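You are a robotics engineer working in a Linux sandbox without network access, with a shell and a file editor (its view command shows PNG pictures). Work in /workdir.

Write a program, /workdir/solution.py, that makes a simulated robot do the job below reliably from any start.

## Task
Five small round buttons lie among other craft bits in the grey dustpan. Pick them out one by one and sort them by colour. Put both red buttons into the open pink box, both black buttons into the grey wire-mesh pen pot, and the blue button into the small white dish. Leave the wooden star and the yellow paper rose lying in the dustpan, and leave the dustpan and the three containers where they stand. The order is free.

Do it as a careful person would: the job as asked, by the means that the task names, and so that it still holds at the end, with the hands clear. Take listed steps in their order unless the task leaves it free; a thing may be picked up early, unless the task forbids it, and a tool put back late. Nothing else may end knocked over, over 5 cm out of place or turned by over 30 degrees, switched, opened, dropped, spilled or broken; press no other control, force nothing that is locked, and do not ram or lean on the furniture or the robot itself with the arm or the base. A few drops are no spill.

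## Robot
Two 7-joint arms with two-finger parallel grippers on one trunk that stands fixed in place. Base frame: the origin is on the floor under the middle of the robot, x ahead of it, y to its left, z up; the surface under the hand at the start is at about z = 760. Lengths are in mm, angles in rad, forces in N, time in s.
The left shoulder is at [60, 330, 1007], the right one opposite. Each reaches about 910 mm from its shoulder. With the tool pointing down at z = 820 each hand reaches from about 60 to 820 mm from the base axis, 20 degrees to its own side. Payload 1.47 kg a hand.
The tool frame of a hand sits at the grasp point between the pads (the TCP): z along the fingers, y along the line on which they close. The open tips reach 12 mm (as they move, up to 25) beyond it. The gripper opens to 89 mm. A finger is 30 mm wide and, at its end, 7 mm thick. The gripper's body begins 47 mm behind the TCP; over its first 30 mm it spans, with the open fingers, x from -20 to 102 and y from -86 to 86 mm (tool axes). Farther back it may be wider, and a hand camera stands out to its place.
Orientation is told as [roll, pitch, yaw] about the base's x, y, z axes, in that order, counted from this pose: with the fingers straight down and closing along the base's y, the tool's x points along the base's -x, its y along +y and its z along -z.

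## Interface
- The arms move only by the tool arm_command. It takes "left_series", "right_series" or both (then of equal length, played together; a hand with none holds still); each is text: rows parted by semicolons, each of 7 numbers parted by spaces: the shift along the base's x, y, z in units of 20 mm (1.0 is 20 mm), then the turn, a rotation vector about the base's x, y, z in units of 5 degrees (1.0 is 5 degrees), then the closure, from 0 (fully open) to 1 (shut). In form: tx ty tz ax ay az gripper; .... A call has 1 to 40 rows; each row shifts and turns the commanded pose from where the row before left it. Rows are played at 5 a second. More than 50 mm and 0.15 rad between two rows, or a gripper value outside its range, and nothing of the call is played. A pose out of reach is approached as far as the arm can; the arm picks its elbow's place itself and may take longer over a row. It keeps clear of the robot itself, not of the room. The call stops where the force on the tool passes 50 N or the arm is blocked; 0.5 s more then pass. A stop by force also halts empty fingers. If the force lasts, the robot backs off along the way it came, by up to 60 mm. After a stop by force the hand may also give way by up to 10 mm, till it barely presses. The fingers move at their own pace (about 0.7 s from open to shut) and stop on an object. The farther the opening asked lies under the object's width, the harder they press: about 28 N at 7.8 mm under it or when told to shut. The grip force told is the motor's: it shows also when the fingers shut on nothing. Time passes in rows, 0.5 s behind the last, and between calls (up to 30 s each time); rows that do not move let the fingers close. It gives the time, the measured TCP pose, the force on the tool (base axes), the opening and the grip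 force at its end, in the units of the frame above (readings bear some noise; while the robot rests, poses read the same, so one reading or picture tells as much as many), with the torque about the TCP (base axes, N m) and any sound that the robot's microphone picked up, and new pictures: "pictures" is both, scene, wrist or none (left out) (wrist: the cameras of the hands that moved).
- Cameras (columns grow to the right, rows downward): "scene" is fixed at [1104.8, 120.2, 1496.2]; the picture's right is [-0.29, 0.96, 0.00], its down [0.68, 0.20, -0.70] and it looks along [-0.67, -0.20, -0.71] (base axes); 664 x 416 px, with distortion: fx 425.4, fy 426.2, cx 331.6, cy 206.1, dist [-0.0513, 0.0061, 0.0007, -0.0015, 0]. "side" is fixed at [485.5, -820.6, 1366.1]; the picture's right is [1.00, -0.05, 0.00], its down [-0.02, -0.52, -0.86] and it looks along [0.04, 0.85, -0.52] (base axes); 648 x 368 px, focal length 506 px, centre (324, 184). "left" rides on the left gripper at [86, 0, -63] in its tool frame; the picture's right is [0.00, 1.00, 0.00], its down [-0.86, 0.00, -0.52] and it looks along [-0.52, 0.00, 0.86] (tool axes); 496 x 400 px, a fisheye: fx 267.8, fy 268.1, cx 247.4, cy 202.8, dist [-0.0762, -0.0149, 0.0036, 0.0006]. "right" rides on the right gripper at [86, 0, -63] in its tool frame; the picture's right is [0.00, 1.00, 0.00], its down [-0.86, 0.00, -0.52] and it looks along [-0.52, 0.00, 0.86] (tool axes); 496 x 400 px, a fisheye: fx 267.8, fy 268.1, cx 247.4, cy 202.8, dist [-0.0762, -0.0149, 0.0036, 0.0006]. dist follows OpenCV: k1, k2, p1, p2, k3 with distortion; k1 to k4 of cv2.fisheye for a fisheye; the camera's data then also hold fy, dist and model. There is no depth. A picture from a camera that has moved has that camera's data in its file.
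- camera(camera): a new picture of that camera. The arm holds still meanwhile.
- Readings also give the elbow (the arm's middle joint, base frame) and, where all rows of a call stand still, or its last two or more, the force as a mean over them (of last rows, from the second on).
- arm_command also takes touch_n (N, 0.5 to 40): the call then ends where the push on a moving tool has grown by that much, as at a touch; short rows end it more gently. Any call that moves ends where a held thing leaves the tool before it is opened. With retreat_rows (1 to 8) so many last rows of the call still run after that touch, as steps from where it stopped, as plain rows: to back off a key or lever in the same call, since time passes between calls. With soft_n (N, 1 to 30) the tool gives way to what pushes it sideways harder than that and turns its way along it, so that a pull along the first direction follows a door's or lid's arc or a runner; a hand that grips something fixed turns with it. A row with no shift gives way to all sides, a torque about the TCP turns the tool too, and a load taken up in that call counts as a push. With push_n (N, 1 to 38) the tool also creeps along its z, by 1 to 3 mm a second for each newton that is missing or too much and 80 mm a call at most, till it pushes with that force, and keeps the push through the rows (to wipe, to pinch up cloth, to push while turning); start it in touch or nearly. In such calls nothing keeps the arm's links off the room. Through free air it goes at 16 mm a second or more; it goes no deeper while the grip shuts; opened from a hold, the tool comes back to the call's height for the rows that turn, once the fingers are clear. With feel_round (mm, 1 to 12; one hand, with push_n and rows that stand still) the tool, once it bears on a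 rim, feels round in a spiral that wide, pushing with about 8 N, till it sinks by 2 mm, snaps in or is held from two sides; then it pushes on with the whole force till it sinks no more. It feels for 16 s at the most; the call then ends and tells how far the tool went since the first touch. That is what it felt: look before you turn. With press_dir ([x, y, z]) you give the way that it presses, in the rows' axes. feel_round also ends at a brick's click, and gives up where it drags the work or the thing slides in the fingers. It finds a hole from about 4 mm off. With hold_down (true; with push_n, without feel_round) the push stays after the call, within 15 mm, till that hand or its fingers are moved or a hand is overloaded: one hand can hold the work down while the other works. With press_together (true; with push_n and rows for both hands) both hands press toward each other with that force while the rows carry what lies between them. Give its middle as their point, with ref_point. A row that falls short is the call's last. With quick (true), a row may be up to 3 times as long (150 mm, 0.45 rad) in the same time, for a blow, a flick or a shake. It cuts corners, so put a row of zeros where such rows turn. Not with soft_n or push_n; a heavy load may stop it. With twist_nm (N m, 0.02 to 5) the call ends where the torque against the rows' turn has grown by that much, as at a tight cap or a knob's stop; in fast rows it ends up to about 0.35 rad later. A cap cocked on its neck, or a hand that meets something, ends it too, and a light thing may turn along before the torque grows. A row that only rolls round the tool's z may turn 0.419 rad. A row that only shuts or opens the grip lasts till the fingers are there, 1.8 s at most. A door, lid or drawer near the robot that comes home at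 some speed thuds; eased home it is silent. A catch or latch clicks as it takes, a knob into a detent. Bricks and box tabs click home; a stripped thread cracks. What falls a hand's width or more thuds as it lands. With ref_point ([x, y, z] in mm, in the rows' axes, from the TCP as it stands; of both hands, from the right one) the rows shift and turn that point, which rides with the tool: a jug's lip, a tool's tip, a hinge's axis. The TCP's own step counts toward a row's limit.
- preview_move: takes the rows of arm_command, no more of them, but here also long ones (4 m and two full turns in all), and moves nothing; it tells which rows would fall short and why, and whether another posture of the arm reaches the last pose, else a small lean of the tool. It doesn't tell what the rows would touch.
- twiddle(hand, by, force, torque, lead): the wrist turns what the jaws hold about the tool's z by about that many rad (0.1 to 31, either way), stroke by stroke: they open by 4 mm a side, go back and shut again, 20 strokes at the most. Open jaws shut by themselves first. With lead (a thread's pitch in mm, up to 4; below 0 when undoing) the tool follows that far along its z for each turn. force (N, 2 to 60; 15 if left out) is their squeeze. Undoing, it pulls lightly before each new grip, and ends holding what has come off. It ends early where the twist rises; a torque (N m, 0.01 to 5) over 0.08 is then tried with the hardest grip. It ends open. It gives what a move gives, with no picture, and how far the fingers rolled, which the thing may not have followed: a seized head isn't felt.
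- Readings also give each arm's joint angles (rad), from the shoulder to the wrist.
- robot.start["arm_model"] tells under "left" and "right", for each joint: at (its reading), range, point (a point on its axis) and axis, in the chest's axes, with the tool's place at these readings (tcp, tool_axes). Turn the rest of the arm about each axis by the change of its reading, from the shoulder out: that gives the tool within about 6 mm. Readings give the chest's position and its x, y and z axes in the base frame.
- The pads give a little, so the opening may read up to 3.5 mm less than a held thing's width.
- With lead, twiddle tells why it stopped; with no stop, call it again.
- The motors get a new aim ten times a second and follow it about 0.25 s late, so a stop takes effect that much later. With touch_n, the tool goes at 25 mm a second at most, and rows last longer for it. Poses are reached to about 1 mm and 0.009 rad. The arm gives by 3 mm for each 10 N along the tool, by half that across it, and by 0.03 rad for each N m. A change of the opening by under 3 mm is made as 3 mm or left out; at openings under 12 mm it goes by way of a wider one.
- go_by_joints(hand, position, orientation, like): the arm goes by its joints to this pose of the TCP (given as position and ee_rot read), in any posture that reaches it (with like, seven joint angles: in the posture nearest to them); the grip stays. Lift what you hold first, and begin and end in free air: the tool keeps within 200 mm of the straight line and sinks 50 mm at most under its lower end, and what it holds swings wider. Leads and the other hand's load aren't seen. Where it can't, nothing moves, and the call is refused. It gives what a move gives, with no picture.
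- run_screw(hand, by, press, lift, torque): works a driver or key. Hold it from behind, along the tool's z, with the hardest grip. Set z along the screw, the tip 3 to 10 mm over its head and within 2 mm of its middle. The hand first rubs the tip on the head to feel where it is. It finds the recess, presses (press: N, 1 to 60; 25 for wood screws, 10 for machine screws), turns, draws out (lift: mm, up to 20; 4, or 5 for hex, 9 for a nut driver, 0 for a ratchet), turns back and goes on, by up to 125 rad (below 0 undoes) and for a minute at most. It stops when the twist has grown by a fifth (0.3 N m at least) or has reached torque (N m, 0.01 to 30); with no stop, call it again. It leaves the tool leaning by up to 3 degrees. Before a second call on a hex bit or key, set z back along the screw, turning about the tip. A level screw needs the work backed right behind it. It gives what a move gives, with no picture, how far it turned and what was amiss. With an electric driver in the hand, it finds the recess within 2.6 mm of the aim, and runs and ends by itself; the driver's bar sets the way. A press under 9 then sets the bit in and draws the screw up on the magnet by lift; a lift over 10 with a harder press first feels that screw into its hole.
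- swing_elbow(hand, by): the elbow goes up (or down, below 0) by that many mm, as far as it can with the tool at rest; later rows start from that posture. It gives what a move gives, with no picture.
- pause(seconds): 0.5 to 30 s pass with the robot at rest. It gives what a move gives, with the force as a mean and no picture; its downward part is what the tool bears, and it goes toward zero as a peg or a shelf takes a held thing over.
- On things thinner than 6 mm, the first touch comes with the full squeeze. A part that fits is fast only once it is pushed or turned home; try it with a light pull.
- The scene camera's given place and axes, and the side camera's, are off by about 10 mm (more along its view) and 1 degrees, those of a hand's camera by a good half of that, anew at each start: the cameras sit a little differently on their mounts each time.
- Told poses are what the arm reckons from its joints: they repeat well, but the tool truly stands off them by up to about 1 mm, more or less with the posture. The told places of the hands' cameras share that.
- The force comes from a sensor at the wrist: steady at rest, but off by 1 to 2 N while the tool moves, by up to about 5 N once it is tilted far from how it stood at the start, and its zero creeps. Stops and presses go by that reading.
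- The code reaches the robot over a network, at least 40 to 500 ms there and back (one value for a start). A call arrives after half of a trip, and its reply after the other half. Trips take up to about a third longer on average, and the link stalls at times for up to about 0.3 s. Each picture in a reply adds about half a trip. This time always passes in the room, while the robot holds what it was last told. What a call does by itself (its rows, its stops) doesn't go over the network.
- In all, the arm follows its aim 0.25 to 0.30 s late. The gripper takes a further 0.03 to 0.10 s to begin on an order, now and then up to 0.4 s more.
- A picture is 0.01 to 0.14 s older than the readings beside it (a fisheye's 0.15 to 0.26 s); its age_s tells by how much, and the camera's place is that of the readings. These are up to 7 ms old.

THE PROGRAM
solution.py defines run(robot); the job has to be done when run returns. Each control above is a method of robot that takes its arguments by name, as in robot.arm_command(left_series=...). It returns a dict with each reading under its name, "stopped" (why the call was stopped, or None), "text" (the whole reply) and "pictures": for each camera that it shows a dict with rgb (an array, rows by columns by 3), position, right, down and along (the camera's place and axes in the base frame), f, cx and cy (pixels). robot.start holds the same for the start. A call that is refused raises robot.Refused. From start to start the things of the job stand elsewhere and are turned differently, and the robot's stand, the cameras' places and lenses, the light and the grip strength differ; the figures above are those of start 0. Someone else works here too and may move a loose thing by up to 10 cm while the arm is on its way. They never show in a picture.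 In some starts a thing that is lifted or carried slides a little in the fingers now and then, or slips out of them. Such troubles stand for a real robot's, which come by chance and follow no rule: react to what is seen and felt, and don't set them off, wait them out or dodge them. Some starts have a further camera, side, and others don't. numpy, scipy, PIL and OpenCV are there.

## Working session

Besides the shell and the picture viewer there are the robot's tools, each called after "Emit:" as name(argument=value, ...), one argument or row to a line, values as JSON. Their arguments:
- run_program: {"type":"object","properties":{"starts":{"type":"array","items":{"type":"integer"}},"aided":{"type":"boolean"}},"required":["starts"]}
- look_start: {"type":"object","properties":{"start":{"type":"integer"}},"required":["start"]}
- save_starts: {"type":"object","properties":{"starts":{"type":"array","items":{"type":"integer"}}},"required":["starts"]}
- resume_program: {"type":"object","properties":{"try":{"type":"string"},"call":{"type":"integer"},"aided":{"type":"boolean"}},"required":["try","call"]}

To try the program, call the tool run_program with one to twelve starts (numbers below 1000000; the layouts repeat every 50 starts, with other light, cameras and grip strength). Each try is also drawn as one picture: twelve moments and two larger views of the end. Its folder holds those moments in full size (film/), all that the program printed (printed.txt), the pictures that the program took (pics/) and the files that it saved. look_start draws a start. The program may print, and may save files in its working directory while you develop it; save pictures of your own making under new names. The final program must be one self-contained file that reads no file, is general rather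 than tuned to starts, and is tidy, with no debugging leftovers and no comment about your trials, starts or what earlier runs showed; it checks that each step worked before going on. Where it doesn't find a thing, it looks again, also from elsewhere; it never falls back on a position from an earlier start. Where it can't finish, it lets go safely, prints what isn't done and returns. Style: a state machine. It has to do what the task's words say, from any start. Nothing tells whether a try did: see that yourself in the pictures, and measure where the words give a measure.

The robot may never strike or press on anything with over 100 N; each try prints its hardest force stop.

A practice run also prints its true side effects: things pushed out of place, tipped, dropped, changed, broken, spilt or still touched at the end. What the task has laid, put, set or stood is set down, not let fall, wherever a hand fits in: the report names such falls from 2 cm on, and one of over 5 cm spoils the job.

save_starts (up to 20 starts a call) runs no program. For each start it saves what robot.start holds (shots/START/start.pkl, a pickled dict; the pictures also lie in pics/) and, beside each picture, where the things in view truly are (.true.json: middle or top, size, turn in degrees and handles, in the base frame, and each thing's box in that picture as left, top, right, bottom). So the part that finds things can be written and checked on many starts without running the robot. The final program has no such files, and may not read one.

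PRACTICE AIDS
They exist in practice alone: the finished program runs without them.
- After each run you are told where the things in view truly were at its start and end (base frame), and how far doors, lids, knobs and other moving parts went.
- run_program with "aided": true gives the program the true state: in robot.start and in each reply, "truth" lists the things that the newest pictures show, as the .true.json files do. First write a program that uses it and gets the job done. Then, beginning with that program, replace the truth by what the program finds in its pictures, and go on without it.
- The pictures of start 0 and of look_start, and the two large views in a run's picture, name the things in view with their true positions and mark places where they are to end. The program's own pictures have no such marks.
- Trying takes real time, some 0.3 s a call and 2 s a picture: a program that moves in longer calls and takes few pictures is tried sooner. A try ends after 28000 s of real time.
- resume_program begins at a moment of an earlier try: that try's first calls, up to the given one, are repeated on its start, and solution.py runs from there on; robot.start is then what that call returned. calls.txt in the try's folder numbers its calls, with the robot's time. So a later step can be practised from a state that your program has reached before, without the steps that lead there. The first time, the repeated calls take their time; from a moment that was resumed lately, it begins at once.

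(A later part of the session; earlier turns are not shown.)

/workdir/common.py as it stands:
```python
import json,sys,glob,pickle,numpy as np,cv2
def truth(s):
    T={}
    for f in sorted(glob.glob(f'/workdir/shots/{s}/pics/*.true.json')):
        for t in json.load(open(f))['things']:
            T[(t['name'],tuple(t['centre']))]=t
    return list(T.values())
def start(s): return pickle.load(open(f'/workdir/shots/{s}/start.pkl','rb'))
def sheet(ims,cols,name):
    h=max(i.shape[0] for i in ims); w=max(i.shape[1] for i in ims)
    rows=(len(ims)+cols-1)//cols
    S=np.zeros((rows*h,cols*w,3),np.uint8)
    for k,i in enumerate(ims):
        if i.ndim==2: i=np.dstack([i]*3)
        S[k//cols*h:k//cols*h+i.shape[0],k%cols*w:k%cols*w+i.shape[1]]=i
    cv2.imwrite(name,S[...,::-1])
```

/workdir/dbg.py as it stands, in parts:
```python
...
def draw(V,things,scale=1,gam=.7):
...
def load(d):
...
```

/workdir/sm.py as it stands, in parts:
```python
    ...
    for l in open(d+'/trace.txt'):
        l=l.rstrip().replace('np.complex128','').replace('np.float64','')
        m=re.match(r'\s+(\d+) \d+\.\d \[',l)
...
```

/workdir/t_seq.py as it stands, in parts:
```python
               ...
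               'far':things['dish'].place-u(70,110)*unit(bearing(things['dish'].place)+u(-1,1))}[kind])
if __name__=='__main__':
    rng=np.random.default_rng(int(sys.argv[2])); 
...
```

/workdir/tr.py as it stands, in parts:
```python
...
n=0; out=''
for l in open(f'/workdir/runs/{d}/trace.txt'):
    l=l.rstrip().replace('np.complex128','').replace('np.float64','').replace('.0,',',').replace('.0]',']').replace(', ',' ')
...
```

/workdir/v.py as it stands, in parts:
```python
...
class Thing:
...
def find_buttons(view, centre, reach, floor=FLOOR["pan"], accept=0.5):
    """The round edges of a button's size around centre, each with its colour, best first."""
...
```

Emit:
run_program(
  starts=[116,118,119,120,121,122,123,125,126,129,130,132],
  aided=true,
)

```text
start 116: the program ran to its end; ended at 236 s after 82 calls; force stops 0; side effects: none; picture: runs/017_start116/film.png
truly, at the start (base frame, mm): button middle [430.0, 149.0, 765.0], turned -90.0 degrees; gift box middle [590.0, 99.0, 780.0], turned -90.0 degrees; button middle [310.0, 149.0, 765.0], turned -90.0 degrees; button middle [310.0, 79.0, 766.0], turned -90.0 degrees; pen pot middle [645.0, -196.0, 809.0], turned 136.0 degrees; button middle [370.0, 89.0, 766.0], turned -90.0 degrees; button middle [430.0, 79.0, 766.0], turned -90.0 degrees; bead dish middle [484.0, -124.0, 775.0], turned -69.0 degrees; rolled paper rose middle [370.0, 164.0, 769.0], turned -90.0 degrees; dustpan middle [370.0, 157.0, 792.0], turned -90.0 degrees; wooden star middle [470.0, 117.0, 766.0], turned -90.0 degrees; masking tape roll middle [420.0, -350.0, 769.0], turned -90.0 degrees
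truly, at the end (base frame, mm): button middle [590.0, 98.0, 764.0], turned -165.0 degrees; gift box middle [590.0, 99.0, 780.0], turned -90.0 degrees; button middle [560.0, 72.0, 764.0], turned -145.0 degrees; button middle [646.0, -193.0, 766.0], turned -145.0 degrees; pen pot middle [645.0, -195.0, 809.0], turned 138.0 degrees; button middle [646.0, -194.0, 769.0], turned -130.0 degrees; button middle [491.0, -120.0, 770.0], turned -116.0 degrees; bead dish middle [484.0, -124.0, 775.0], turned -69.0 degrees; masking tape roll middle [420.0, -350.0, 769.0], turned -90.0 degrees; cardboard base middle [349.0, 628.0, 765.0], turned 0.0 degrees; green paper sheet middle [650.0, -418.0, 762.0], its own corners [[541.0, -273.0, 761.0], [549.0, -568.0, 770.0], [759.0, -561.0, 774.0], [751.0, -267.0, 761.0]], 100% lying open; glue bottle cap middle [825.0, -275.0, 880.0], turned -105.0 degrees; wooden star middle [470.0, 119.0, 766.0], turned -90.0 degrees; dustpan middle [370.0, 160.0, 792.0], turned -90.0 degrees
truly, parts that move: printer print key slides from 0 (shut) to 2 (open) mm: -0 at the start, -0 to -0 on the way, -0 at the end; printer power key slides from 0 (shut) to 2 (open) mm: -0 at the start, -0 to -0 on the way, -0 at the end; glue gun stand turns from 0 (shut) to 95 (open) degrees: 0.2 at the start, 0.2 to 0.2 on the way, 0.2 at the end
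all buttons sorted
cpu 16 misses 1

start 118: the program ran to its end; ended at 105 s after 27 calls; force stops 0; side effects: none; picture: runs/017_start118/film.png
truly, at the start (base frame, mm): button middle [480.0, 16.0, 765.0], turned -90.0 degrees; gift box middle [658.0, -184.0, 780.0], turned -82.0 degrees; button middle [360.0, 16.0, 765.0], turned -90.0 degrees; button middle [360.0, -54.0, 766.0], turned -90.0 degrees; pen pot middle [345.0, -407.0, 809.0], turned -110.0 degrees; button middle [420.0, -44.0, 766.0], turned -90.0 degrees; button middle [480.0, -54.0, 766.0], turned -90.0 degrees; bead dish middle [809.0, -156.0, 775.0], turned -101.0 degrees; masking tape roll middle [470.0, -400.0, 769.0], turned -90.0 degrees; rolled paper rose middle [420.0, 31.0, 769.0], turned -90.0 degrees; dustpan middle [420.0, 24.0, 792.0], turned -90.0 degrees; wooden star middle [520.0, -16.0, 766.0], turned -90.0 degrees
truly, at the end (base frame, mm): button middle [480.0, 16.0, 765.0], turned -90.0 degrees; gift box middle [658.0, -184.0, 780.0], turned -82.0 degrees; button middle [360.0, 16.0, 765.0], turned -90.0 degrees; button middle [360.0, -54.0, 766.0], turned -90.0 degrees; pen pot middle [345.0, -407.0, 809.0], turned -110.0 degrees; button middle [420.0, -44.0, 766.0], turned -90.0 degrees; button middle [480.0, -54.0, 766.0], turned -90.0 degrees; bead dish middle [809.0, -156.0, 775.0], turned -101.0 degrees; dustpan middle [420.0, 24.0, 792.0], turned -90.0 degrees; masking tape roll middle [470.0, -400.0, 769.0], turned -90.0 degrees; wooden star middle [520.0, -16.0, 766.0], turned -90.0 degrees; rolled paper rose middle [420.0, 31.0, 769.0], turned -90.0 degrees; cardboard base middle [399.0, 578.0, 765.0], turned 0.0 degrees
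truly, parts that move: printer print key slides from 0 (shut) to 2 (open) mm: -0 at the start, -0 to -0 on the way, -0 at the end; printer power key slides from 0 (shut) to 2 (open) mm: -0 at the start, -0 to -0 on the way, -0 at the end
not done: the dustpan or a container could not be found; only 0 of 2 red seen in the box; only 0 of 2 black seen in the pot; only 0 of 1 blue seen in the dish
cpu 20 misses 0

start 119: the program ran to its end; ended at 319 s after 109 calls; force stops 0; side effects: none; picture: runs/017_start119/film.png
truly, at the start (base frame, mm): button middle [430.0, 63.0, 765.0], turned -90.0 degrees; gift box middle [590.0, 13.0, 780.0], turned -90.0 degrees; button middle [310.0, 63.0, 765.0], turned -90.0 degrees; button middle [310.0, -7.0, 766.0], turned -90.0 degrees; pen pot middle [313.0, -329.0, 809.0], turned 0.0 degrees; button middle [370.0, 3.0, 766.0], turned -90.0 degrees; button middle [430.0, -7.0, 766.0], turned -90.0 degrees; bead dish middle [779.0, -46.0, 775.0], turned 95.0 degrees; rolled paper rose middle [370.0, 78.0, 769.0], turned -90.0 degrees; dustpan middle [370.0, 71.0, 792.0], turned -90.0 degrees; masking tape roll middle [420.0, -350.0, 769.0], turned -90.0 degrees; wooden star middle [470.0, 31.0, 766.0], turned -90.0 degrees; gift box lid middle [340.0, -550.0, 768.0], turned -90.0 degrees; green paper sheet middle [650.0, -418.0, 762.0], its own corners [[541.0, -273.0, 761.0], [549.0, -568.0, 770.0], [759.0, -561.0, 774.0], [751.0, -267.0, 761.0]], 100% lying open
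truly, at the end (base frame, mm): button middle [588.0, 11.0, 764.0], turned -150.0 degrees; gift box middle [590.0, 13.0, 780.0], turned -90.0 degrees; button middle [588.0, -38.0, 764.0], turned -75.0 degrees; button middle [339.0, -365.0, 766.0], turned -144.0 degrees; pen pot middle [335.0, -364.0, 809.0], turned 6.0 degrees; button middle [314.0, -365.0, 766.0], turned -18.0 degrees; button middle [778.0, -46.0, 770.0], turned -97.0 degrees; bead dish middle [779.0, -46.0, 775.0], turned 95.0 degrees; masking tape roll middle [420.0, -350.0, 769.0], turned -90.0 degrees; wooden star middle [467.0, 33.0, 766.0], turned -91.0 degrees; dustpan middle [368.0, 75.0, 792.0], turned -91.0 degrees; cardboard base middle [349.0, 628.0, 765.0], turned 0.0 degrees; rolled paper rose middle [368.0, 82.0, 769.0], turned -91.0 degrees; green paper sheet middle [650.0, -418.0, 762.0], its own corners [[541.0, -273.0, 761.0], [549.0, -568.0, 770.0], [759.0, -561.0, 774.0], [751.0, -267.0, 761.0]], 100% lying open; glue bottle cap middle [825.0, -275.0, 880.0], turned -105.0 degrees
truly, parts that move: printer print key slides from 0 (shut) to 2 (open) mm: -0 at the start, -0 to -0 on the way, -0 at the end; printer power key slides from 0 (shut) to 2 (open) mm: -0 at the start, -0 to -0 on the way, -0 at the end
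a black button slipped out of the fingers
a blue button slipped out of the fingers
a blue button slipped out of the fingers
a black button slipped out of the fingers
all buttons sorted
cpu 18 misses 0

start 120: the program ran to its end; ended at 257 s after 91 calls; force stops 0; side effects: none; picture: runs/017_start120/film.png
truly, at the start (base frame, mm): button middle [443.0, 170.0, 765.0], turned -90.0 degrees; gift box middle [600.0, 168.0, 780.0], turned -86.0 degrees; button middle [323.0, 170.0, 765.0], turned -90.0 degrees; button middle [323.0, 100.0, 766.0], turned -90.0 degrees; pen pot middle [378.0, -80.0, 809.0], turned -176.0 degrees; button middle [383.0, 110.0, 766.0], turned -90.0 degrees; button middle [443.0, 100.0, 766.0], turned -90.0 degrees; bead dish middle [764.0, -21.0, 775.0], turned 137.0 degrees; rolled paper rose middle [383.0, 185.0, 769.0], turned -90.0 degrees; dustpan middle [383.0, 178.0, 792.0], turned -90.0 degrees; wooden star middle [483.0, 138.0, 766.0], turned -90.0 degrees
truly, at the end (base frame, mm): button middle [601.0, 166.0, 764.0], turned -161.0 degrees; gift box middle [600.0, 168.0, 780.0], turned -86.0 degrees; button middle [568.0, 189.0, 764.0], turned -152.0 degrees; button middle [377.0, -81.0, 766.0], turned -122.0 degrees; pen pot middle [378.0, -80.0, 809.0], turned -176.0 degrees; button middle [377.0, -79.0, 769.0], turned -78.0 degrees; button middle [764.0, -21.0, 770.0], turned -146.0 degrees; bead dish middle [764.0, -21.0, 775.0], turned 137.0 degrees; masking tape roll middle [470.0, -300.0, 769.0], turned -90.0 degrees; gift box lid middle [390.0, -500.0, 768.0], turned -90.0 degrees; green paper sheet middle [700.0, -368.0, 762.0], its own corners [[591.0, -223.0, 761.0], [599.0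, -518.0, 770.0], [809.0, -511.0, 774.0], [801.0, -217.0, 761.0]], 100% lying open; cardboard base middle [399.0, 678.0, 765.0], turned 0.0 degrees
truly, parts that move: printer print key slides from 0 (shut) to 2 (open) mm: -0 at the start, -0 to -0 on the way, -0 at the end; printer power key slides from 0 (shut) to 2 (open) mm: -0 at the start, -0 to -0 on the way, -0 at the end
all buttons sorted
cpu 16 misses 2

start 121: the program ran to its end; ended at 297 s after 95 calls; force stops 0; side effects: none; picture: runs/017_start121/film.png
truly, at the start (base frame, mm): button middle [446.0, 120.0, 765.0], turned -90.0 degrees; gift box middle [606.0, 70.0, 780.0], turned -90.0 degrees; button middle [326.0, 120.0, 765.0], turned -90.0 degrees; button middle [326.0, 50.0, 766.0], turned -90.0 degrees; pen pot middle [338.0, -152.0, 809.0], turned 152.0 degrees; button middle [386.0, 60.0, 766.0], turned -90.0 degrees; button middle [446.0, 50.0, 766.0], turned -90.0 degrees; bead dish middle [667.0, -208.0, 775.0], turned -70.0 degrees; rolled paper rose middle [386.0, 135.0, 769.0], turned -90.0 degrees; dustpan middle [386.0, 128.0, 792.0], turned -90.0 degrees; wooden star middle [486.0, 88.0, 766.0], turned -90.0 degrees; masking tape roll middle [470.0, -350.0, 769.0], turned -90.0 degrees
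truly, at the end (base frame, mm): button middle [607.0, 70.0, 764.0], turned -165.0 degrees; gift box middle [606.0, 70.0, 780.0], turned -90.0 degrees; button middle [575.0, 43.0, 764.0], turned -142.0 degrees; button middle [338.0, -155.0, 766.0], turned -122.0 degrees; pen pot middle [338.0, -153.0, 809.0], turned 152.0 degrees; button middle [338.0, -155.0, 769.0], turned -79.0 degrees; button middle [673.0, -214.0, 770.0], turned -23.0 degrees; bead dish middle [667.0, -208.0, 775.0], turned -70.0 degrees; masking tape roll middle [470.0, -350.0, 769.0], turned -90.0 degrees; cardboard base middle [399.0, 628.0, 765.0], turned 0.0 degrees; wooden star middle [487.0, 90.0, 766.0], turned -91.0 degrees; dustpan middle [388.0, 131.0, 792.0], turned -91.0 degrees; green paper sheet middle [700.0, -418.0, 762.0], its own corners [[591.0, -273.0, 761.0], [599.0, -568.0, 770.0], [809.0, -561.0, 774.0], [801.0, -267.0, 761.0]], 100% lying open
truly, parts that move: printer print key slides from 0 (shut) to 2 (open) mm: -0 at the start, -0 to -0 on the way, -0 at the end; printer power key slides from 0 (shut) to 2 (open) mm: -0 at the start, -0 to -0 on the way, -0 at the end; glue gun stand turns from 0 (shut) to 95 (open) degrees: 0.2 at the start, 0.2 to 0.2 on the way, 0.2 at the end
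a blue button slipped out of the fingers
a black button slipped out of the fingers
all buttons sorted
cpu 20 misses 0

start 122: the program ran to its end; ended at 288 s after 94 calls; force stops 0; side effects: none; picture: runs/017_start122/film.png
truly, at the start (base frame, mm): button middle [480.0, 47.0, 765.0], turned -90.0 degrees; gift box middle [820.0, -105.0, 780.0], turned 148.0 degrees; button middle [360.0, 47.0, 765.0], turned -90.0 degrees; button middle [360.0, -23.0, 766.0], turned -90.0 degrees; pen pot middle [352.0, -254.0, 809.0], turned 6.0 degrees; button middle [420.0, -13.0, 766.0], turned -90.0 degrees; button middle [480.0, -23.0, 766.0], turned -90.0 degrees; bead dish middle [635.0, -158.0, 775.0], turned 5.0 degrees; rolled paper rose middle [420.0, 62.0, 769.0], turned -90.0 degrees; dustpan middle [420.0, 55.0, 792.0], turned -90.0 degrees; wooden star middle [520.0, 15.0, 766.0], turned -90.0 degrees; masking tape roll middle [470.0, -350.0, 769.0], turned -90.0 degrees
truly, at the end (base frame, mm): button middle [819.0, -106.0, 764.0], turned -163.0 degrees; gift box middle [820.0, -105.0, 780.0], turned 148.0 degrees; button middle [777.0, -78.0, 764.0], turned -161.0 degrees; button middle [350.0, -256.0, 766.0], turned -87.0 degrees; pen pot middle [352.0, -254.0, 809.0], turned 5.0 degrees; button middle [346.0, -237.0, 768.0], turned -91.0 degrees; button middle [634.0, -158.0, 770.0], turned -111.0 degrees; bead dish middle [635.0, -158.0, 775.0], turned 5.0 degrees; masking tape roll middle [470.0, -350.0, 769.0], turned -90.0 degrees; dustpan middle [420.0, 58.0, 792.0], turned -91.0 degrees; wooden star middle [519.0, 17.0, 766.0], turned -91.0 degrees; rolled paper rose middle [420.0, 65.0, 769.0], turned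 -91.0 degrees; cardboard base middle [399.0, 628.0, 765.0], turned 0.0 degrees
truly, parts that move: printer print key slides from 0 (shut) to 2 (open) mm: -0 at the start, -0 to -0 on the way, -0 at the end; printer power key slides from 0 (shut) to 2 (open) mm: -0 at the start, -0 to -0 on the way, -0 at the end
all buttons sorted
cpu 18 misses 3

start 123: the program ran to its end; ended at 248 s after 87 calls; force stops 0; side effects: none; picture: runs/017_start123/film.png
truly, at the start (base frame, mm): button middle [480.0, 95.0, 765.0], turned -90.0 degrees; gift box middle [640.0, 45.0, 780.0], turned -90.0 degrees; button middle [360.0, 95.0, 765.0], turned -90.0 degrees; button middle [360.0, 25.0, 766.0], turned -90.0 degrees; pen pot middle [374.0, -127.0, 809.0], turned -98.0 degrees; button middle [420.0, 35.0, 766.0], turned -90.0 degrees; button middle [480.0, 25.0, 766.0], turned -90.0 degrees; bead dish middle [784.0, -146.0, 775.0], turned -175.0 degrees; rolled paper rose middle [420.0, 110.0, 769.0], turned -90.0 degrees; dustpan middle [420.0, 103.0, 792.0], turned -90.0 degrees; wooden star middle [520.0, 63.0, 766.0], turned -90.0 degrees
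truly, at the end (base frame, mm): button middle [639.0, 3.0, 764.0], turned 38.0 degrees; gift box middle [640.0, 45.0, 780.0], turned -90.0 degrees; button middle [638.0, 44.0, 764.0], turned -117.0 degrees; button middle [369.0, -126.0, 766.0], turned -78.0 degrees; pen pot middle [371.0, -126.0, 809.0], turned -100.0 degrees; button middle [368.0, -126.0, 769.0], turned -71.0 degrees; button middle [784.0, -146.0, 770.0], turned -114.0 degrees; bead dish middle [785.0, -146.0, 775.0], turned -175.0 degrees; masking tape roll middle [470.0, -350.0, 769.0], turned -90.0 degrees; dustpan middle [420.0, 105.0, 792.0], turned -91.0 degrees; wooden star middle [519.0, 64.0, 766.0], turned -91.0 degrees; cardboard base middle [399.0, 628.0, 765.0], turned 0.0 degrees; rolled paper rose middle [420.0, 113.0, 769.0], turned -91.0 degrees; green paper sheet middle [700.0, -418.0, 762.0], its own corners [[591.0, -273.0, 761.0], [599.0, -568.0, 770.0], [809.0, -561.0, 774.0], [801.0, -267.0, 761.0]], 100% lying open
truly, parts that move: printer print key slides from 0 (shut) to 2 (open) mm: -0 at the start, -0 to -0 on the way, -0 at the end; printer power key slides from 0 (shut) to 2 (open) mm: -0 at the start, -0 to -0 on the way, -0 at the end
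a red button slipped out of the fingers
all buttons sorted
cpu 16 misses 0

start 125: the program ran to its end; ended at 225 s after 82 calls; force stops 0; side effects: none; picture: runs/017_start125/film.png
truly, at the start (base frame, mm): button middle [607.0, 70.0, 765.0], turned -90.0 degrees; gift box middle [767.0, 20.0, 780.0], turned -90.0 degrees; button middle [487.0, 70.0, 765.0], turned -90.0 degrees; button middle [487.0, 0.0, 766.0], turned -90.0 degrees; pen pot middle [658.0, -252.0, 809.0], turned -108.0 degrees; button middle [547.0, 10.0, 766.0], turned -90.0 degrees; button middle [607.0, 0.0, 766.0], turned -90.0 degrees; bead dish middle [796.0, -161.0, 775.0], turned 71.0 degrees; masking tape roll middle [520.0, -400.0, 769.0], turned -90.0 degrees; dustpan middle [547.0, 78.0, 792.0], turned -90.0 degrees; rolled paper rose middle [547.0, 85.0, 769.0], turned -90.0 degrees; wooden star middle [647.0, 38.0, 766.0], turned -90.0 degrees
truly, at the end (base frame, mm): button middle [766.0, 17.0, 764.0], turned -159.0 degrees; gift box middle [767.0, 20.0, 780.0], turned -90.0 degrees; button middle [737.0, 44.0, 764.0], turned -158.0 degrees; button middle [660.0, -253.0, 766.0], turned -154.0 degrees; pen pot middle [658.0, -252.0, 809.0], turned -108.0 degrees; button middle [659.0, -238.0, 768.0], turned -159.0 degrees; button middle [804.0, -161.0, 770.0], turned -128.0 degrees; bead dish middle [796.0, -161.0, 775.0], turned 71.0 degrees; masking tape roll middle [520.0, -400.0, 769.0], turned -90.0 degrees; dustpan middle [547.0, 79.0, 792.0], turned -90.0 degrees; cardboard base middle [449.0, 578.0, 765.0], turned 0.0 degrees; rolled paper rose middle [547.0, 86.0, 769.0], turned -90.0 degrees; wooden star middle [647.0, 39.0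, 766.0], turned -90.0 degrees
truly, parts that move: printer print key slides from 0 (shut) to 2 (open) mm: -0 at the start, -0 to -0 on the way, -0 at the end; printer power key slides from 0 (shut) to 2 (open) mm: -0 at the start, -0 to -0 on the way, -0 at the end
all buttons sorted
cpu 16 misses 1

start 126: the program ran to its end; ended at 214 s after 75 calls; force stops 0; side effects: none; picture: runs/017_start126/film.png
truly, at the start (base frame, mm): button middle [480.0, 76.0, 765.0], turned -90.0 degrees; gift box middle [640.0, 26.0, 780.0], turned -90.0 degrees; button middle [360.0, 76.0, 765.0], turned -90.0 degrees; button middle [360.0, 6.0, 766.0], turned -90.0 degrees; pen pot middle [332.0, -201.0, 809.0], turned -39.0 degrees; button middle [420.0, 16.0, 766.0], turned -90.0 degrees; button middle [480.0, 6.0, 766.0], turned -90.0 degrees; bead dish middle [769.0, -153.0, 775.0], turned -1.0 degrees; rolled paper rose middle [420.0, 91.0, 769.0], turned -90.0 degrees; dustpan middle [420.0, 84.0, 792.0], turned -90.0 degrees; wooden star middle [520.0, 44.0, 766.0], turned -90.0 degrees; masking tape roll middle [470.0, -350.0, 769.0], turned -90.0 degrees
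truly, at the end (base frame, mm): button middle [638.0, 25.0, 764.0], turned -148.0 degrees; gift box middle [640.0, 26.0, 780.0], turned -90.0 degrees; button middle [639.0, -25.0, 764.0], turned -70.0 degrees; button middle [329.0, -198.0, 766.0], turned -141.0 degrees; pen pot middle [332.0, -199.0, 809.0], turned -39.0 degrees; button middle [331.0, -200.0, 769.0], turned -129.0 degrees; button middle [769.0, -154.0, 770.0], turned -115.0 degrees; bead dish middle [769.0, -153.0, 775.0], turned -1.0 degrees; masking tape roll middle [470.0, -350.0, 769.0], turned -90.0 degrees; dustpan middle [423.0, 87.0, 792.0], turned -90.0 degrees; wooden star middle [524.0, 46.0, 766.0], turned -90.0 degrees; cardboard base middle [399.0, 628.0, 765.0], turned 0.0 degrees; rolled paper rose middle [424.0, 94.0, 769.0], turned -90.0 degrees; green paper sheet middle [700.0, -418.0, 762.0], its own corners [[591.0, -273.0, 761.0], [599.0, -568.0, 770.0], [809.0, -561.0, 774.0], [801.0, -267.0, 761.0]], 100% lying open
truly, parts that move: printer print key slides from 0 (shut) to 2 (open) mm: -0 at the start, -0 to -0 on the way, -0 at the end
all buttons sorted
cpu 14 misses 0

start 129: the program ran to its end; ended at 205 s after 75 calls; force stops 0; side effects: none; picture: runs/017_start129/film.png
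truly, at the start (base frame, mm): button middle [430.0, 235.0, 765.0], turned -90.0 degrees; gift box middle [590.0, 185.0, 780.0], turned -90.0 degrees; button middle [310.0, 235.0, 765.0], turned -90.0 degrees; button middle [310.0, 165.0, 766.0], turned -90.0 degrees; pen pot middle [323.0, -33.0, 809.0], turned 110.0 degrees; button middle [370.0, 175.0, 766.0], turned -90.0 degrees; button middle [430.0, 165.0, 766.0], turned -90.0 degrees; bead dish middle [688.0, 10.0, 775.0], turned -120.0 degrees; rolled paper rose middle [370.0, 250.0, 769.0], turned -90.0 degrees; dustpan middle [370.0, 243.0, 792.0], turned -90.0 degrees; wooden star middle [470.0, 203.0, 766.0], turned -90.0 degrees; masking tape roll middle [420.0, -300.0, 769.0], turned -90.0 degrees
truly, at the end (base frame, mm): button middle [589.0, 184.0, 764.0], turned -134.0 degrees; gift box middle [590.0, 185.0, 780.0], turned -90.0 degrees; button middle [590.0, 135.0, 764.0], turned -84.0 degrees; button middle [320.0, -32.0, 766.0], turned -134.0 degrees; pen pot middle [323.0, -32.0, 809.0], turned 110.0 degrees; button middle [319.0, -31.0, 769.0], turned -146.0 degrees; button middle [689.0, 11.0, 770.0], turned -115.0 degrees; bead dish middle [688.0, 10.0, 775.0], turned -120.0 degrees; masking tape roll middle [420.0, -300.0, 769.0], turned -90.0 degrees; green paper sheet middle [650.0, -368.0, 762.0], its own corners [[541.0, -223.0, 761.0], [549.0, -518.0, 770.0], [759.0, -511.0, 774.0], [751.0, -217.0, 761.0]], 100% lying open; glue bottle cap middle [825.0, -225.0, 880.0], turned -105.0 degrees; cardboard base middle [349.0, 678.0, 765.0], turned 0.0 degrees; rolled paper rose middle [369.0, 251.0, 769.0], turned -90.0 degrees; gift box lid middle [340.0, -500.0, 768.0], turned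 -90.0 degrees
truly, parts that move: printer print key slides from 0 (shut) to 2 (open) mm: -0 at the start, -0 to -0 on the way, -0 at the end; printer power key slides from 0 (shut) to 2 (open) mm: -0 at the start, -0 to -0 on the way, -0 at the end
all buttons sorted
cpu 14 misses 0

start 130: the program ran to its end; ended at 216 s after 76 calls; force stops 0; side effects: none; picture: runs/017_start130/film.png
truly, at the start (base frame, mm): button middle [530.0, 52.0, 765.0], turned -90.0 degrees; gift box middle [683.0, 41.0, 780.0], turned -91.0 degrees; button middle [410.0, 52.0, 765.0], turned -90.0 degrees; button middle [410.0, -18.0, 766.0], turned -90.0 degrees; pen pot middle [534.0, -205.0, 809.0], turned -96.0 degrees; button middle [470.0, -8.0, 766.0], turned -90.0 degrees; button middle [530.0, -18.0, 766.0], turned -90.0 degrees; bead dish middle [748.0, -138.0, 775.0], turned -32.0 degrees; masking tape roll middle [520.0, -350.0, 769.0], turned -90.0 degrees; rolled paper rose middle [470.0, 67.0, 769.0], turned -90.0 degrees; dustpan middle [470.0, 60.0, 792.0], turned -90.0 degrees; wooden star middle [570.0, 20.0, 766.0], turned -90.0 degrees
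truly, at the end (base frame, mm): button middle [681.0, 39.0, 764.0], turned -174.0 degrees; gift box middle [683.0, 41.0, 780.0], turned -91.0 degrees; button middle [680.0, -9.0, 764.0], turned -67.0 degrees; button middle [535.0, -202.0, 766.0], turned -79.0 degrees; pen pot middle [534.0, -204.0, 809.0], turned -96.0 degrees; button middle [522.0, -218.0, 768.0], turned -82.0 degrees; button middle [750.0, -139.0, 770.0], turned -110.0 degrees; bead dish middle [748.0, -138.0, 775.0], turned -32.0 degrees; masking tape roll middle [520.0, -350.0, 769.0], turned -90.0 degrees; dustpan middle [470.0, 62.0, 792.0], turned -90.0 degrees; wooden star middle [570.0, 22.0, 766.0], turned -90.0 degrees; rolled paper rose middle [470.0, 69.0, 769.0], turned -90.0 degrees; cardboard base middle [449.0, 628.0, 765.0], turned 0.0 degrees
truly, parts that move: printer power key slides from 0 (shut) to 2 (open) mm: -0 at the start, -0 to -0 on the way, -0 at the end
all buttons sorted
cpu 15 misses 0

start 132: the program ran to its end; ended at 364 s after 135 calls; force stops 0; side effects: none; picture: runs/017_start132/film.png
truly, at the start (base frame, mm): button middle [533.0, 120.0, 765.0], turned -90.0 degrees; gift box middle [693.0, 70.0, 780.0], turned -90.0 degrees; button middle [413.0, 120.0, 765.0], turned -90.0 degrees; button middle [413.0, 50.0, 766.0], turned -90.0 degrees; pen pot middle [430.0, -139.0, 809.0], turned -18.0 degrees; button middle [473.0, 60.0, 766.0], turned -90.0 degrees; button middle [533.0, 50.0, 766.0], turned -90.0 degrees; bead dish middle [630.0, -118.0, 775.0], turned -173.0 degrees; rolled paper rose middle [473.0, 135.0, 769.0], turned -90.0 degrees; dustpan middle [473.0, 128.0, 792.0], turned -90.0 degrees; wooden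 star middle [573.0, 88.0, 766.0], turned -90.0 degrees
truly, at the end (base frame, mm): button middle [691.0, 69.0, 764.0], turned -147.0 degrees; gift box middle [693.0, 70.0, 780.0], turned -90.0 degrees; button middle [662.0, 45.0, 764.0], turned -155.0 degrees; button middle [429.0, -136.0, 766.0], turned -106.0 degrees; pen pot middle [429.0, -136.0, 809.0], turned -17.0 degrees; button middle [427.0, -134.0, 769.0], turned -95.0 degrees; button middle [631.0, -119.0, 770.0], turned -108.0 degrees; bead dish middle [630.0, -118.0, 775.0], turned -173.0 degrees; masking tape roll middle [470.0, -350.0, 769.0], turned -90.0 degrees; cardboard base middle [399.0, 628.0, 765.0], turned 0.0 degrees; dustpan middle [473.0, 129.0, 792.0], turned -90.0 degrees; wooden star middle [573.0, 89.0, 766.0], turned -90.0 degrees; green paper sheet middle [700.0, -418.0, 762.0], its own corners [[591.0, -273.0, 761.0], [599.0, -568.0, 770.0], [809.0, -561.0, 774.0], [801.0, -267.0, 761.0]], 100% lying open; rolled paper rose middle [473.0, 137.0, 769.0], turned -90.0 degrees
truly, parts that move: printer print key slides from 0 (shut) to 2 (open) mm: -0 at the start, -0 to -0 on the way, -0 at the end; printer power key slides from 0 (shut) to 2 (open) mm: -0 at the start, -0 to -0 on the way, -0 at the end; glue gun switch slides from 0 (shut) to 7 (open) mm: 0 at the start, 0 to 0 on the way, 0 at the end; glue gun stand turns from 0 (shut) to 95 (open) degrees: 0.2 at the start, 0.2 to 0.2 on the way, 0.2 at the end; glue gun trigger slides from 0 (shut) to 11 (open) mm: -0 at the start, -0 to -0 on the way, -0 at the end
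not done: only 1 of 2 black seen in the pot
cpu 19 misses 12
```

```bash
cd /workdir; python3 sm.py 017; echo; grep -v "^ *[0-9]" runs/017_start118/trace.txt | sed 's/np.complex128//g;s/np.float64//g' | cut -c1-150 | head -60; grep -B4 -A4 "TRUTH moved pot" runs/017_start119/trace.txt | cut -c1-170| sed 's/np.complex128//g'
```

```text
== 017_start116
      locate pan (392.5+93.1j) 89 score 0.69 err 22.5 WRONG
   @24 blue pan(-15,-58)  err0.9 z6 tilt0 | grasp missed
   @31 black pan(-4,2)  err1.8 z6 tilt0 | OK
== 017_start118
== 017_start119
   @12 black pan(-16,61)  err0.4 z6 tilt0 | gc LEFT dropped
   @20 black pan(-17,58)  err0.8 z6 tilt0 | gc locate pot (419-352j) 0 score 0.63 err 108.5 WRONG lower release
   @32 blue pan(-15,-62)  err0.9 z6 tilt0 | gc LEFT dropped
   @40 blue pan(-128,-250) box38 err1.7 z2 tilt0 | gc LEFT dropped
   @48 blue pan(-148,-293)  err1.2 z2 tilt0 | OK
   @60 black pan(-5,0)  err0.1 z6 tilt0 | gc LEFT dropped
   @68 black pan(-177,21)  err1.1 z2 tilt0 | gc locate pot (419.5-351.5j) 0 score 0.62 err 108.9 WRONG carry relocate carry lower LEFT release
== 017_start120
      locate dish (745.5-69j) 0 score 0.63 err 51.4 WRONG
   @24 blue pan(-14,-59)  err1.0 z6 tilt0 | grasp missed
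   @31 blue pan(-38,-41)  err1.7 z6 tilt0 | OK
   @79 black pan(8,-121) box25 err92.3 z4 tilt0 | drag audit finish
== 017_start121
   @28 blue pan(-15,-58)  err1.2 z6 tilt0 | gc LEFT dropped
   @36 blue pan(-102,-69)  err1.0 z3 tilt8 | OK
   @48 black pan(-4,3)  err1.5 z6 tilt0 | gc LEFT dropped
   @56 black pan(-131,61)  err1.1 z2 tilt0 | OK
== 017_start122
   @60 black pan(4,161)  err111.5 z5 tilt0 | missed
   @66 black pan(4,160)  err110.6 z5 tilt0 | missed
   @72 black pan(4,159)  err110.5 z5 tilt0 | missed
   @79 red pan(53,59)  err1.5 z5 tilt0 | OK audit finish
== 017_start123
   @48 red pan(55,-59)  err0.8 z5 tilt0 | gc LEFT dropped
   @59 red pan(56,59)  err0.7 z5 tilt0 | OK
== 017_start125
   @24 blue pan(-17,-62)  err1.5 z6 tilt0 | grasp missed
   @31 black pan(-6,-1)  err0.9 z6 tilt0 | OK
== 017_start126
== 017_start129
== 017_start130
== 017_start132
   @60 red pan(56,59)  err1.7 z5 tilt0 | OK audit S search
   @84 black pan(70,-94)  err132.2 z4 tilt0 | topple audit S search
   @109 black pan(-344,212)  err217.0 z9 tilt0 | topple S search
   @121 black pan(119,212)  err361.1 z9 tilt0 | topple S search
   @125 black pan(-529,3)  err327.2 z6 tilt0 | topple search
   @127 black pan(-160,-134) dish-8 err35.4 z10 tilt0 | topple S search
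   @133 black pan(-177,-181) dish-16 err26.3 z10 tilt0 | topple S finish

START None  
SURVEY None  
IDENTIFY None  
      locate pan (430-37.5j) 90 score 0.86 err 10.1 
      locate pan (429.4-35.6j) 91 score 0.81 err 10.0 
      locate pan (430-41.2j) 90 score 0.88 err 10.2 
      locate pan (508.1-40j) 90 score 0.43 err 88.1 
      things {'pan': ((430-41j), 0.88)} Thing(place=(875-325j), yaw=-1.8325957145940461, score=1.0, colour=None, upended=False)
CALIBRATE None  
      locate pan (428.8-35j) 90 score 0.86 err 9.6 
      mount [-4.1  6.8  2.8] [-0.12  0.18 -0.11] True
IDENTIFY None  
      locate pan (420.6-40j) 90 score 0.87 err 1.2 
      locate pan (422.5-41.2j) 91 score 0.83 err 3.4 
      locate pan (420-40j) 91 score 0.88 err 1.0 
      locate pan (495-40.6j) 91 score 0.43 err 75.0 
      locate box (690-248.8j) 12 score 0.23 err 72.2 
      locate box (661.9-183.1j) 98 score 0.83 err 4.0 
      locate box (658.1-184.4j) 98 score 0.94 err 0.4 
      locate box (660-185.6j) 99 score 0.90 err 2.6 
      locate pot (352.5-403j) 0 score 0.48 err 8.5 
      locate pot (787.5+34.5j) 0 score 0.47 err 625.1 
      locate pot (463-411j) 0 score 0.41 err 118.1 
      locate pot (782+29j) 0 score 0.40 err 617.3 
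      things {'pan': ((420-40j), 0.88), 'box': ((658-184j), 0.94)} Thing(place=(875-325j), yaw=-1.8325957145940461, score=1.0, colour=None, upended=Fa
SURVEY None  
IDENTIFY None  
      locate pan (421.9-38.1j) 91 score 0.87 err 2.1 
      locate pan (421.2-40j) 90 score 0.85 err 1.6 
      locate pan (420-36.9j) 91 score 0.72 err 2.1 
      locate pan (490.6-38.1j) 93 score 0.38 err 70.6 
      locate box (580-50j) 0 score 0.00 err 155.0 
      locate box (671.2-164.4j) 4 score 0.42 err 23.7 
      locate box (657.5-185j) 98 score 0.97 err 1.1 
      locate box (658.1-186.2j) 98 score 0.92 err 2.3 
      locate pot (352.5-403j) 0 score 0.45 err 8.5 
      locate pot (349.5-401j) 0 score 0.43 err 7.5 
      locate pot (353.5-403.5j) 0 score 0.46 err 9.2 
      locate pot (489.5+61j) 0 score 0.35 err 489.8 
      things {'pan': ((422-38j), 0.87), 'box': ((658-185j), 0.97)} Thing(place=(875-325j), yaw=-1.8325957145940461, score=1.0, colour=None, upended=Fa
SURVEY None  
IDENTIFY None  
      locate pan (421.2-37.5j) 90 score 0.89 err 2.0 
      locate pan (421.9-38.8j) 90 score 0.78 err 1.9 
      locate pan (420-38.8j) 91 score 0.81 err 0.2 
      locate pan (421.2-40j) 90 score 0.84 err 1.6 
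      locate box (658.8-184.4j) 99 score 0.83 err 0.8 
      locate box (671.9-273.1j) 104 score 0.26 err 90.2 
      locate box (658.1-185j) 98 score 0.95 err 1.0 
      locate box (658.8-185j) 98 score 0.94 err 1.2 
      locate pot (351-402j) 0 score 0.44 err 7.8 
      locate pot (883+79j) 0 score 0.39 err 725.0 
      locate pot (505-68.5j) 0 score 0.28 err 374.4 
      locate pot (236-140.5j) 0 score 0.51 err 287.9 
      things {'pan': ((421-38j), 0.89), 'box': ((658-185j), 0.95)} Thing(place=(875-325j), yaw=-1.8325957145940461, score=1.0, colour=None, upended=Fa
SURVEY None  
IDENTIFY None  
      locate pan (418.8-38.1j) 90 score 0.86 err 1.5 
      locate pan (423.8-38.8j) 90 score 0.81 err 3.8 
      locate pan (420-40j) 91 score 0.88 err 1.0 
   74 212.9 [312.5, -331.0, 904.8] w 21.6 Fz 0.0 P  
      locate pot (419.5-351.5j) 0 score 0.62 err 108.9 WRONG
      locate pot (314-329.5j) 0 score 0.50 err 1.1 
CARRY ('black', (344.1-165.7j))  
   TRUTH moved pot (313-329j) (335-364j)
   75 217.6 [420.5, -350.8, 904.8] w 21.6 Fz -0.2 P  
      locate pot (328-365j) 0 score 0.36 err 7.1 
      locate pot (419.5-351.5j) 0 score 0.00 err 85.4 
RELOCATE ('black', (344.1-165.7j))  
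```

```bash
cd /workdir; python3 tr.py 017_start132 10 90 b l | cut -c1-900; cat > /tmp/q.py <<'E'
import sys; sys.path.insert(0,'/workdir')
from dbg import *
def show(run,i,extra=[]):
    V=[V for V in load('/workdir/runs/'+run) if V.i>=i][0]
    T=[(k,v.Thing(*t)) for k,t in V.e['T'].items() if k!='bottle']
    im=draw(V,[('button',b) for b in v.find_buttons(V,V.e['T']['pan'][0],260)]+extra,1)
    cv2.putText(im,'%s %d %s'%(run,V.i,V.e['state']),(5,15),0,.5,(255,255,255)); return im
if __name__=='__main__':
    sheet([show(*a) for a in eval(sys.argv[1])],3,'/workdir/pics/a.png')
E
python3 /tmp/q.py "[('017_start119',74),('017_start120',78),('017_start120',80),('017_start122',59),('017_start122',61),('017_start118',2)]"
```

```text
 10
      mount [-4.7  5.7 -3.8] [ 0.23  0.21 -0.1 ] True IDENTIFY {pan (456.9+78.1j) 1 score 0.47 err 20.8} {pan (474.4+65.6j) 91 score 0.88 err 1.5} {pan (473.1+66.9j) 91 score 0.88 err 1.9} {pan (447.5+93.8j) 269 score 0.49 err 38.4} {box (580-50j) 0 score 0.00 err 164.8} {box (694.4+69.4j) 90 score 0.87 err 1.5} {box (691.9+70j) 89 score 0.95 err 1.1} {box (691.9+69.4j) 90 score 0.94 err 1.3} {pot (431-137.5j) 0 score 0.68 err 1.8} {pot (433.5-137j) 0 score 0.70 err 4.0} {pot (424-136.5j) 0 score 0.59 err 6.5} {pot (431-141.5j) 0 score 0.58 err 2.7} {dish (478-337.5j) 0 score 0.50 err 267.0} {dish (632.5-119j) 0 score 0.80 err 2.7} {dish (630.5-117j) 0 score 0.77 err 1.1} {dish (630-118.5j) 0 score 0.74 err 0.5}
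      things {'pan': ((474+66j) 0.88) 'box': ((692+70j) 0.95) 'pot': ((434-137j) 0.7) 'dish': ((632-119j) 0.8) 'bottle': ((876-263j) 0.06)} Thing(place=(875-275j) yaw=-1.8325957145940461 score=1 colour=None upended=False) CHOOSE 11 {pan (472.5+66.9j) 90 score 0.89 err 1.9} {dish (630.5-119.5j) 0 score 0.71 err 1.6}
REACH ('black' (413+50.6j))  pan(-16,60)  err0.6 z6 tilt0 12 13 GRASP 14 15:TOUCH 16 17 CARRY 18 {pot (429.5-136j) 0 score 0.58 err 3.0} LOWER 19 20 RELEASE
   TRUTH moved pot (430-139j) (429-136j) 21 22 {pot (430.5-134.5j) 0 score 0.65 err 2.1} CHOOSE 23 {pan (473.8+66.9j) 90 score 0.89 err 2.0} {dish (631-118.5j) 0 score 0.74 err 1.1}
REACH ('blue' (533.3+52j))  pan(-15,-60)  err2.4 z6 tilt0 24 25 GRASP 26 27:TOUCH 28 29 CARRY 30 {dish (631.5-117j) 0 score 0.64 err 1.8} LOWER 31 32:TOUCH RELEASE 33 34 {dish (629.5-115.5j) 0 score 0.75 err 2.5} CHOOSE 35 {pan (473.1+66.9j) 90 score 0.89 err 1.4} {dish (631-119j) 0 score 0.70 err 1.4}
REACH ('black' (472.9+62.1j))  pan(-5,0)  err1.4 z6 tilt0 36 37 GRASP 38 39:TOUCH 40 41 CARRY 42 {pot (428-135j) 0 score 0.59 err 1.4} LOWER 43 44 RELEASE 45 46 {pot (430-133.5j) 0 score 0.66 err 2.7} CHOOSE 47 {pan (472.5+67.5j) 90 score 0.89 err 1.6} {dish (631-119j) 0 score 0.70 err 1.4}
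REACH ('red' (532.8+122.7j))  pan(55,-60)  err1.9 z5 tilt0 48 49 GRASP 50 51:TOUCH 52 53 CARRY 54 {box (691.2+70j) 89 score 0.97 err 1.8} LOWER 55 56:TOUCH RELEASE 57 58 {box (691.9+69.4j) 90 score 0.99 err 1.3} CHOOSE 59 {pan (473.8+67.5j) 90 score 0.89 err 1.7} {dish (631-119j) 0 score 0.71 err 1.4}
REACH ('red' (414.3+123.1j))  pan(56,59)  err1.7 z5 tilt0 60 61 GRASP 62 63:TOUCH 64 65 CARRY 66 {box (692.5+70j) 90 score 0.98 err 0.5} LOWER 67 68:TOUCH RELEASE 69 70 {box (691.9+69.4j) 90 score 0.99 err 1.3} CHOOSE 71 {pan (469.4+67.5j) 89 score 0.50 err 3.9} {box (692.5+71.2j) 90 score 0.94 err 1.3}
AUDIT 72 {box (693.1+70j) 90 score 0.97 err 0.1} 73 {pot (493-21.5j) 0 score 0.05 err 131.2} {pot (430-133.5j) 0 score 0.00 err 2.7} 74 {pot (479.5-17.5j) 0 score 0.05 err 128.8} {pot (430-133.5j) 0 score 0.00 err 2.7} 75 {pot (488.5-17.5j) 0 score 0.05 err 132.6} {pot (430-133.5j) 0 score 0.00 err 2.7} 76 {dish (632-118j) 0 score 0.48 err 2.0}
SEARCH 77
SEARCH 78
SEARCH 79
SEARCH 80
SEARCH 81
SEARCH 82
SEARCH 83 TOPPLE 84 85 86 87 CHOOSE 88 {dish (630-119j) 0 score 0.72 err 1.0} {box (693.8+69.4j) 90 score 0.98 err 1.0} 89 {pan (471.2+66.9j) 90 score 0.88 err 2.0} {pot (430-137.5j) 0 score 0.60 err 1.8} 90 {pan (472.5+66.2j) 90 score 0.85 err 0.6} {box (693.8+70.6j) 90 score 0.98 err 1.0} {pot (428-134j) 0 score 0.70 err 2.2} CHOOSE
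```

View /workdir/pics/a.png

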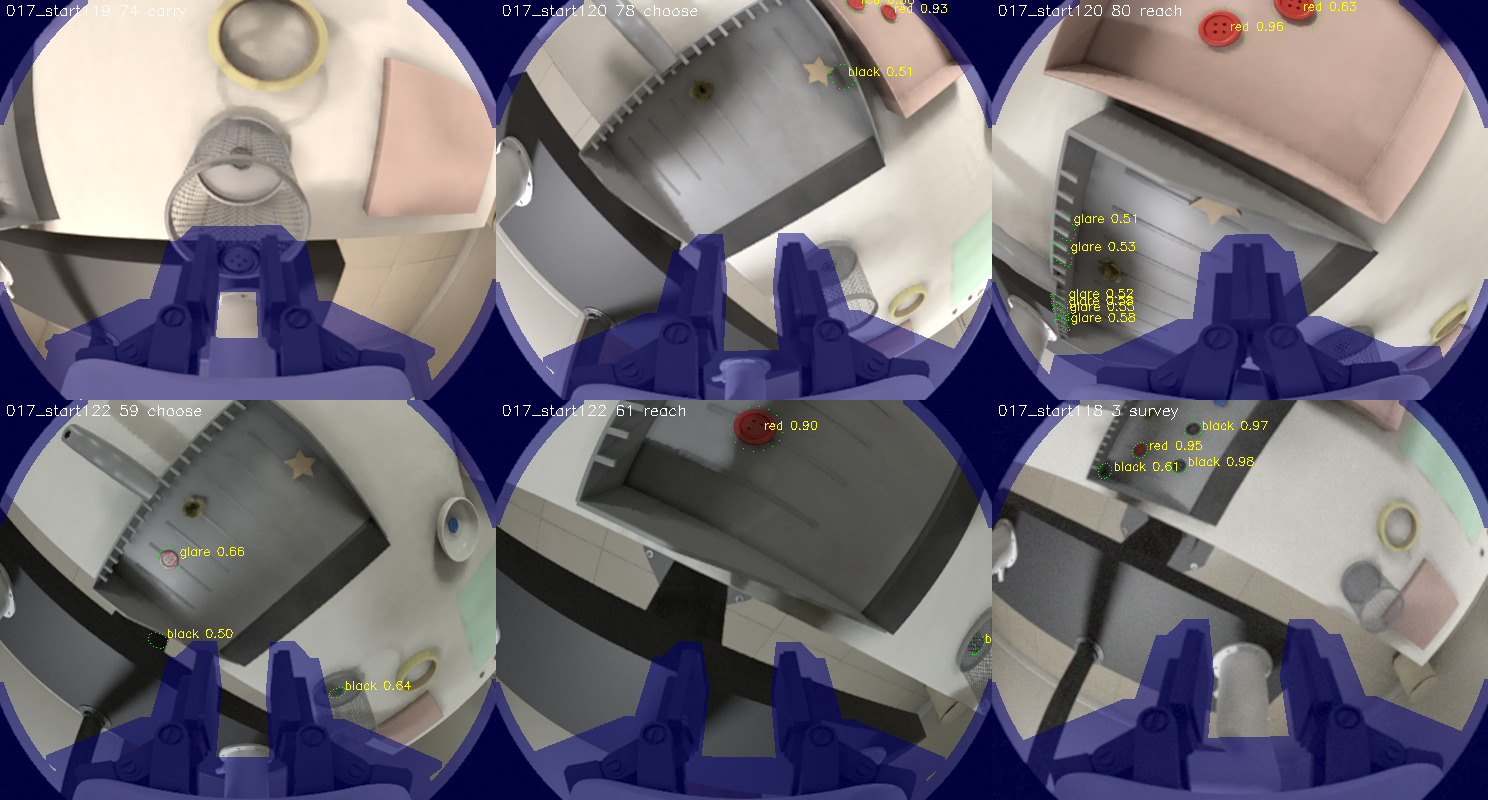

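```bash
cd /workdir; python3 tr.py 017_start132 70 78 | cut -c1-600;  python3 /tmp/q.py "[('017_start132',71),('017_start132',72),('017_start132',73),('017_start132',74),('017_start132',76),('017_start132',84)]"
```

```text
 | 70 t200 673,58,134.8 w26.4P 
CHOOSE | 71 t201 669,58,136.8 w26.4P 
AUDIT | 72 t203 672,58,133.3 w26.4P  | 73 t204 672,57,133.7 w26.4P  | 74 t205 671,55,133.5 w26.4P  | 75 t206 669,55,134.4 w26.4P  | 76 t208 670,51,134.5 w26.4P 
SEARCH | 77 t209 662,59,137.3 w26.4P 
SEARCH | 78 t210 659,60,138.1 w26.4P 
SEARCH
```

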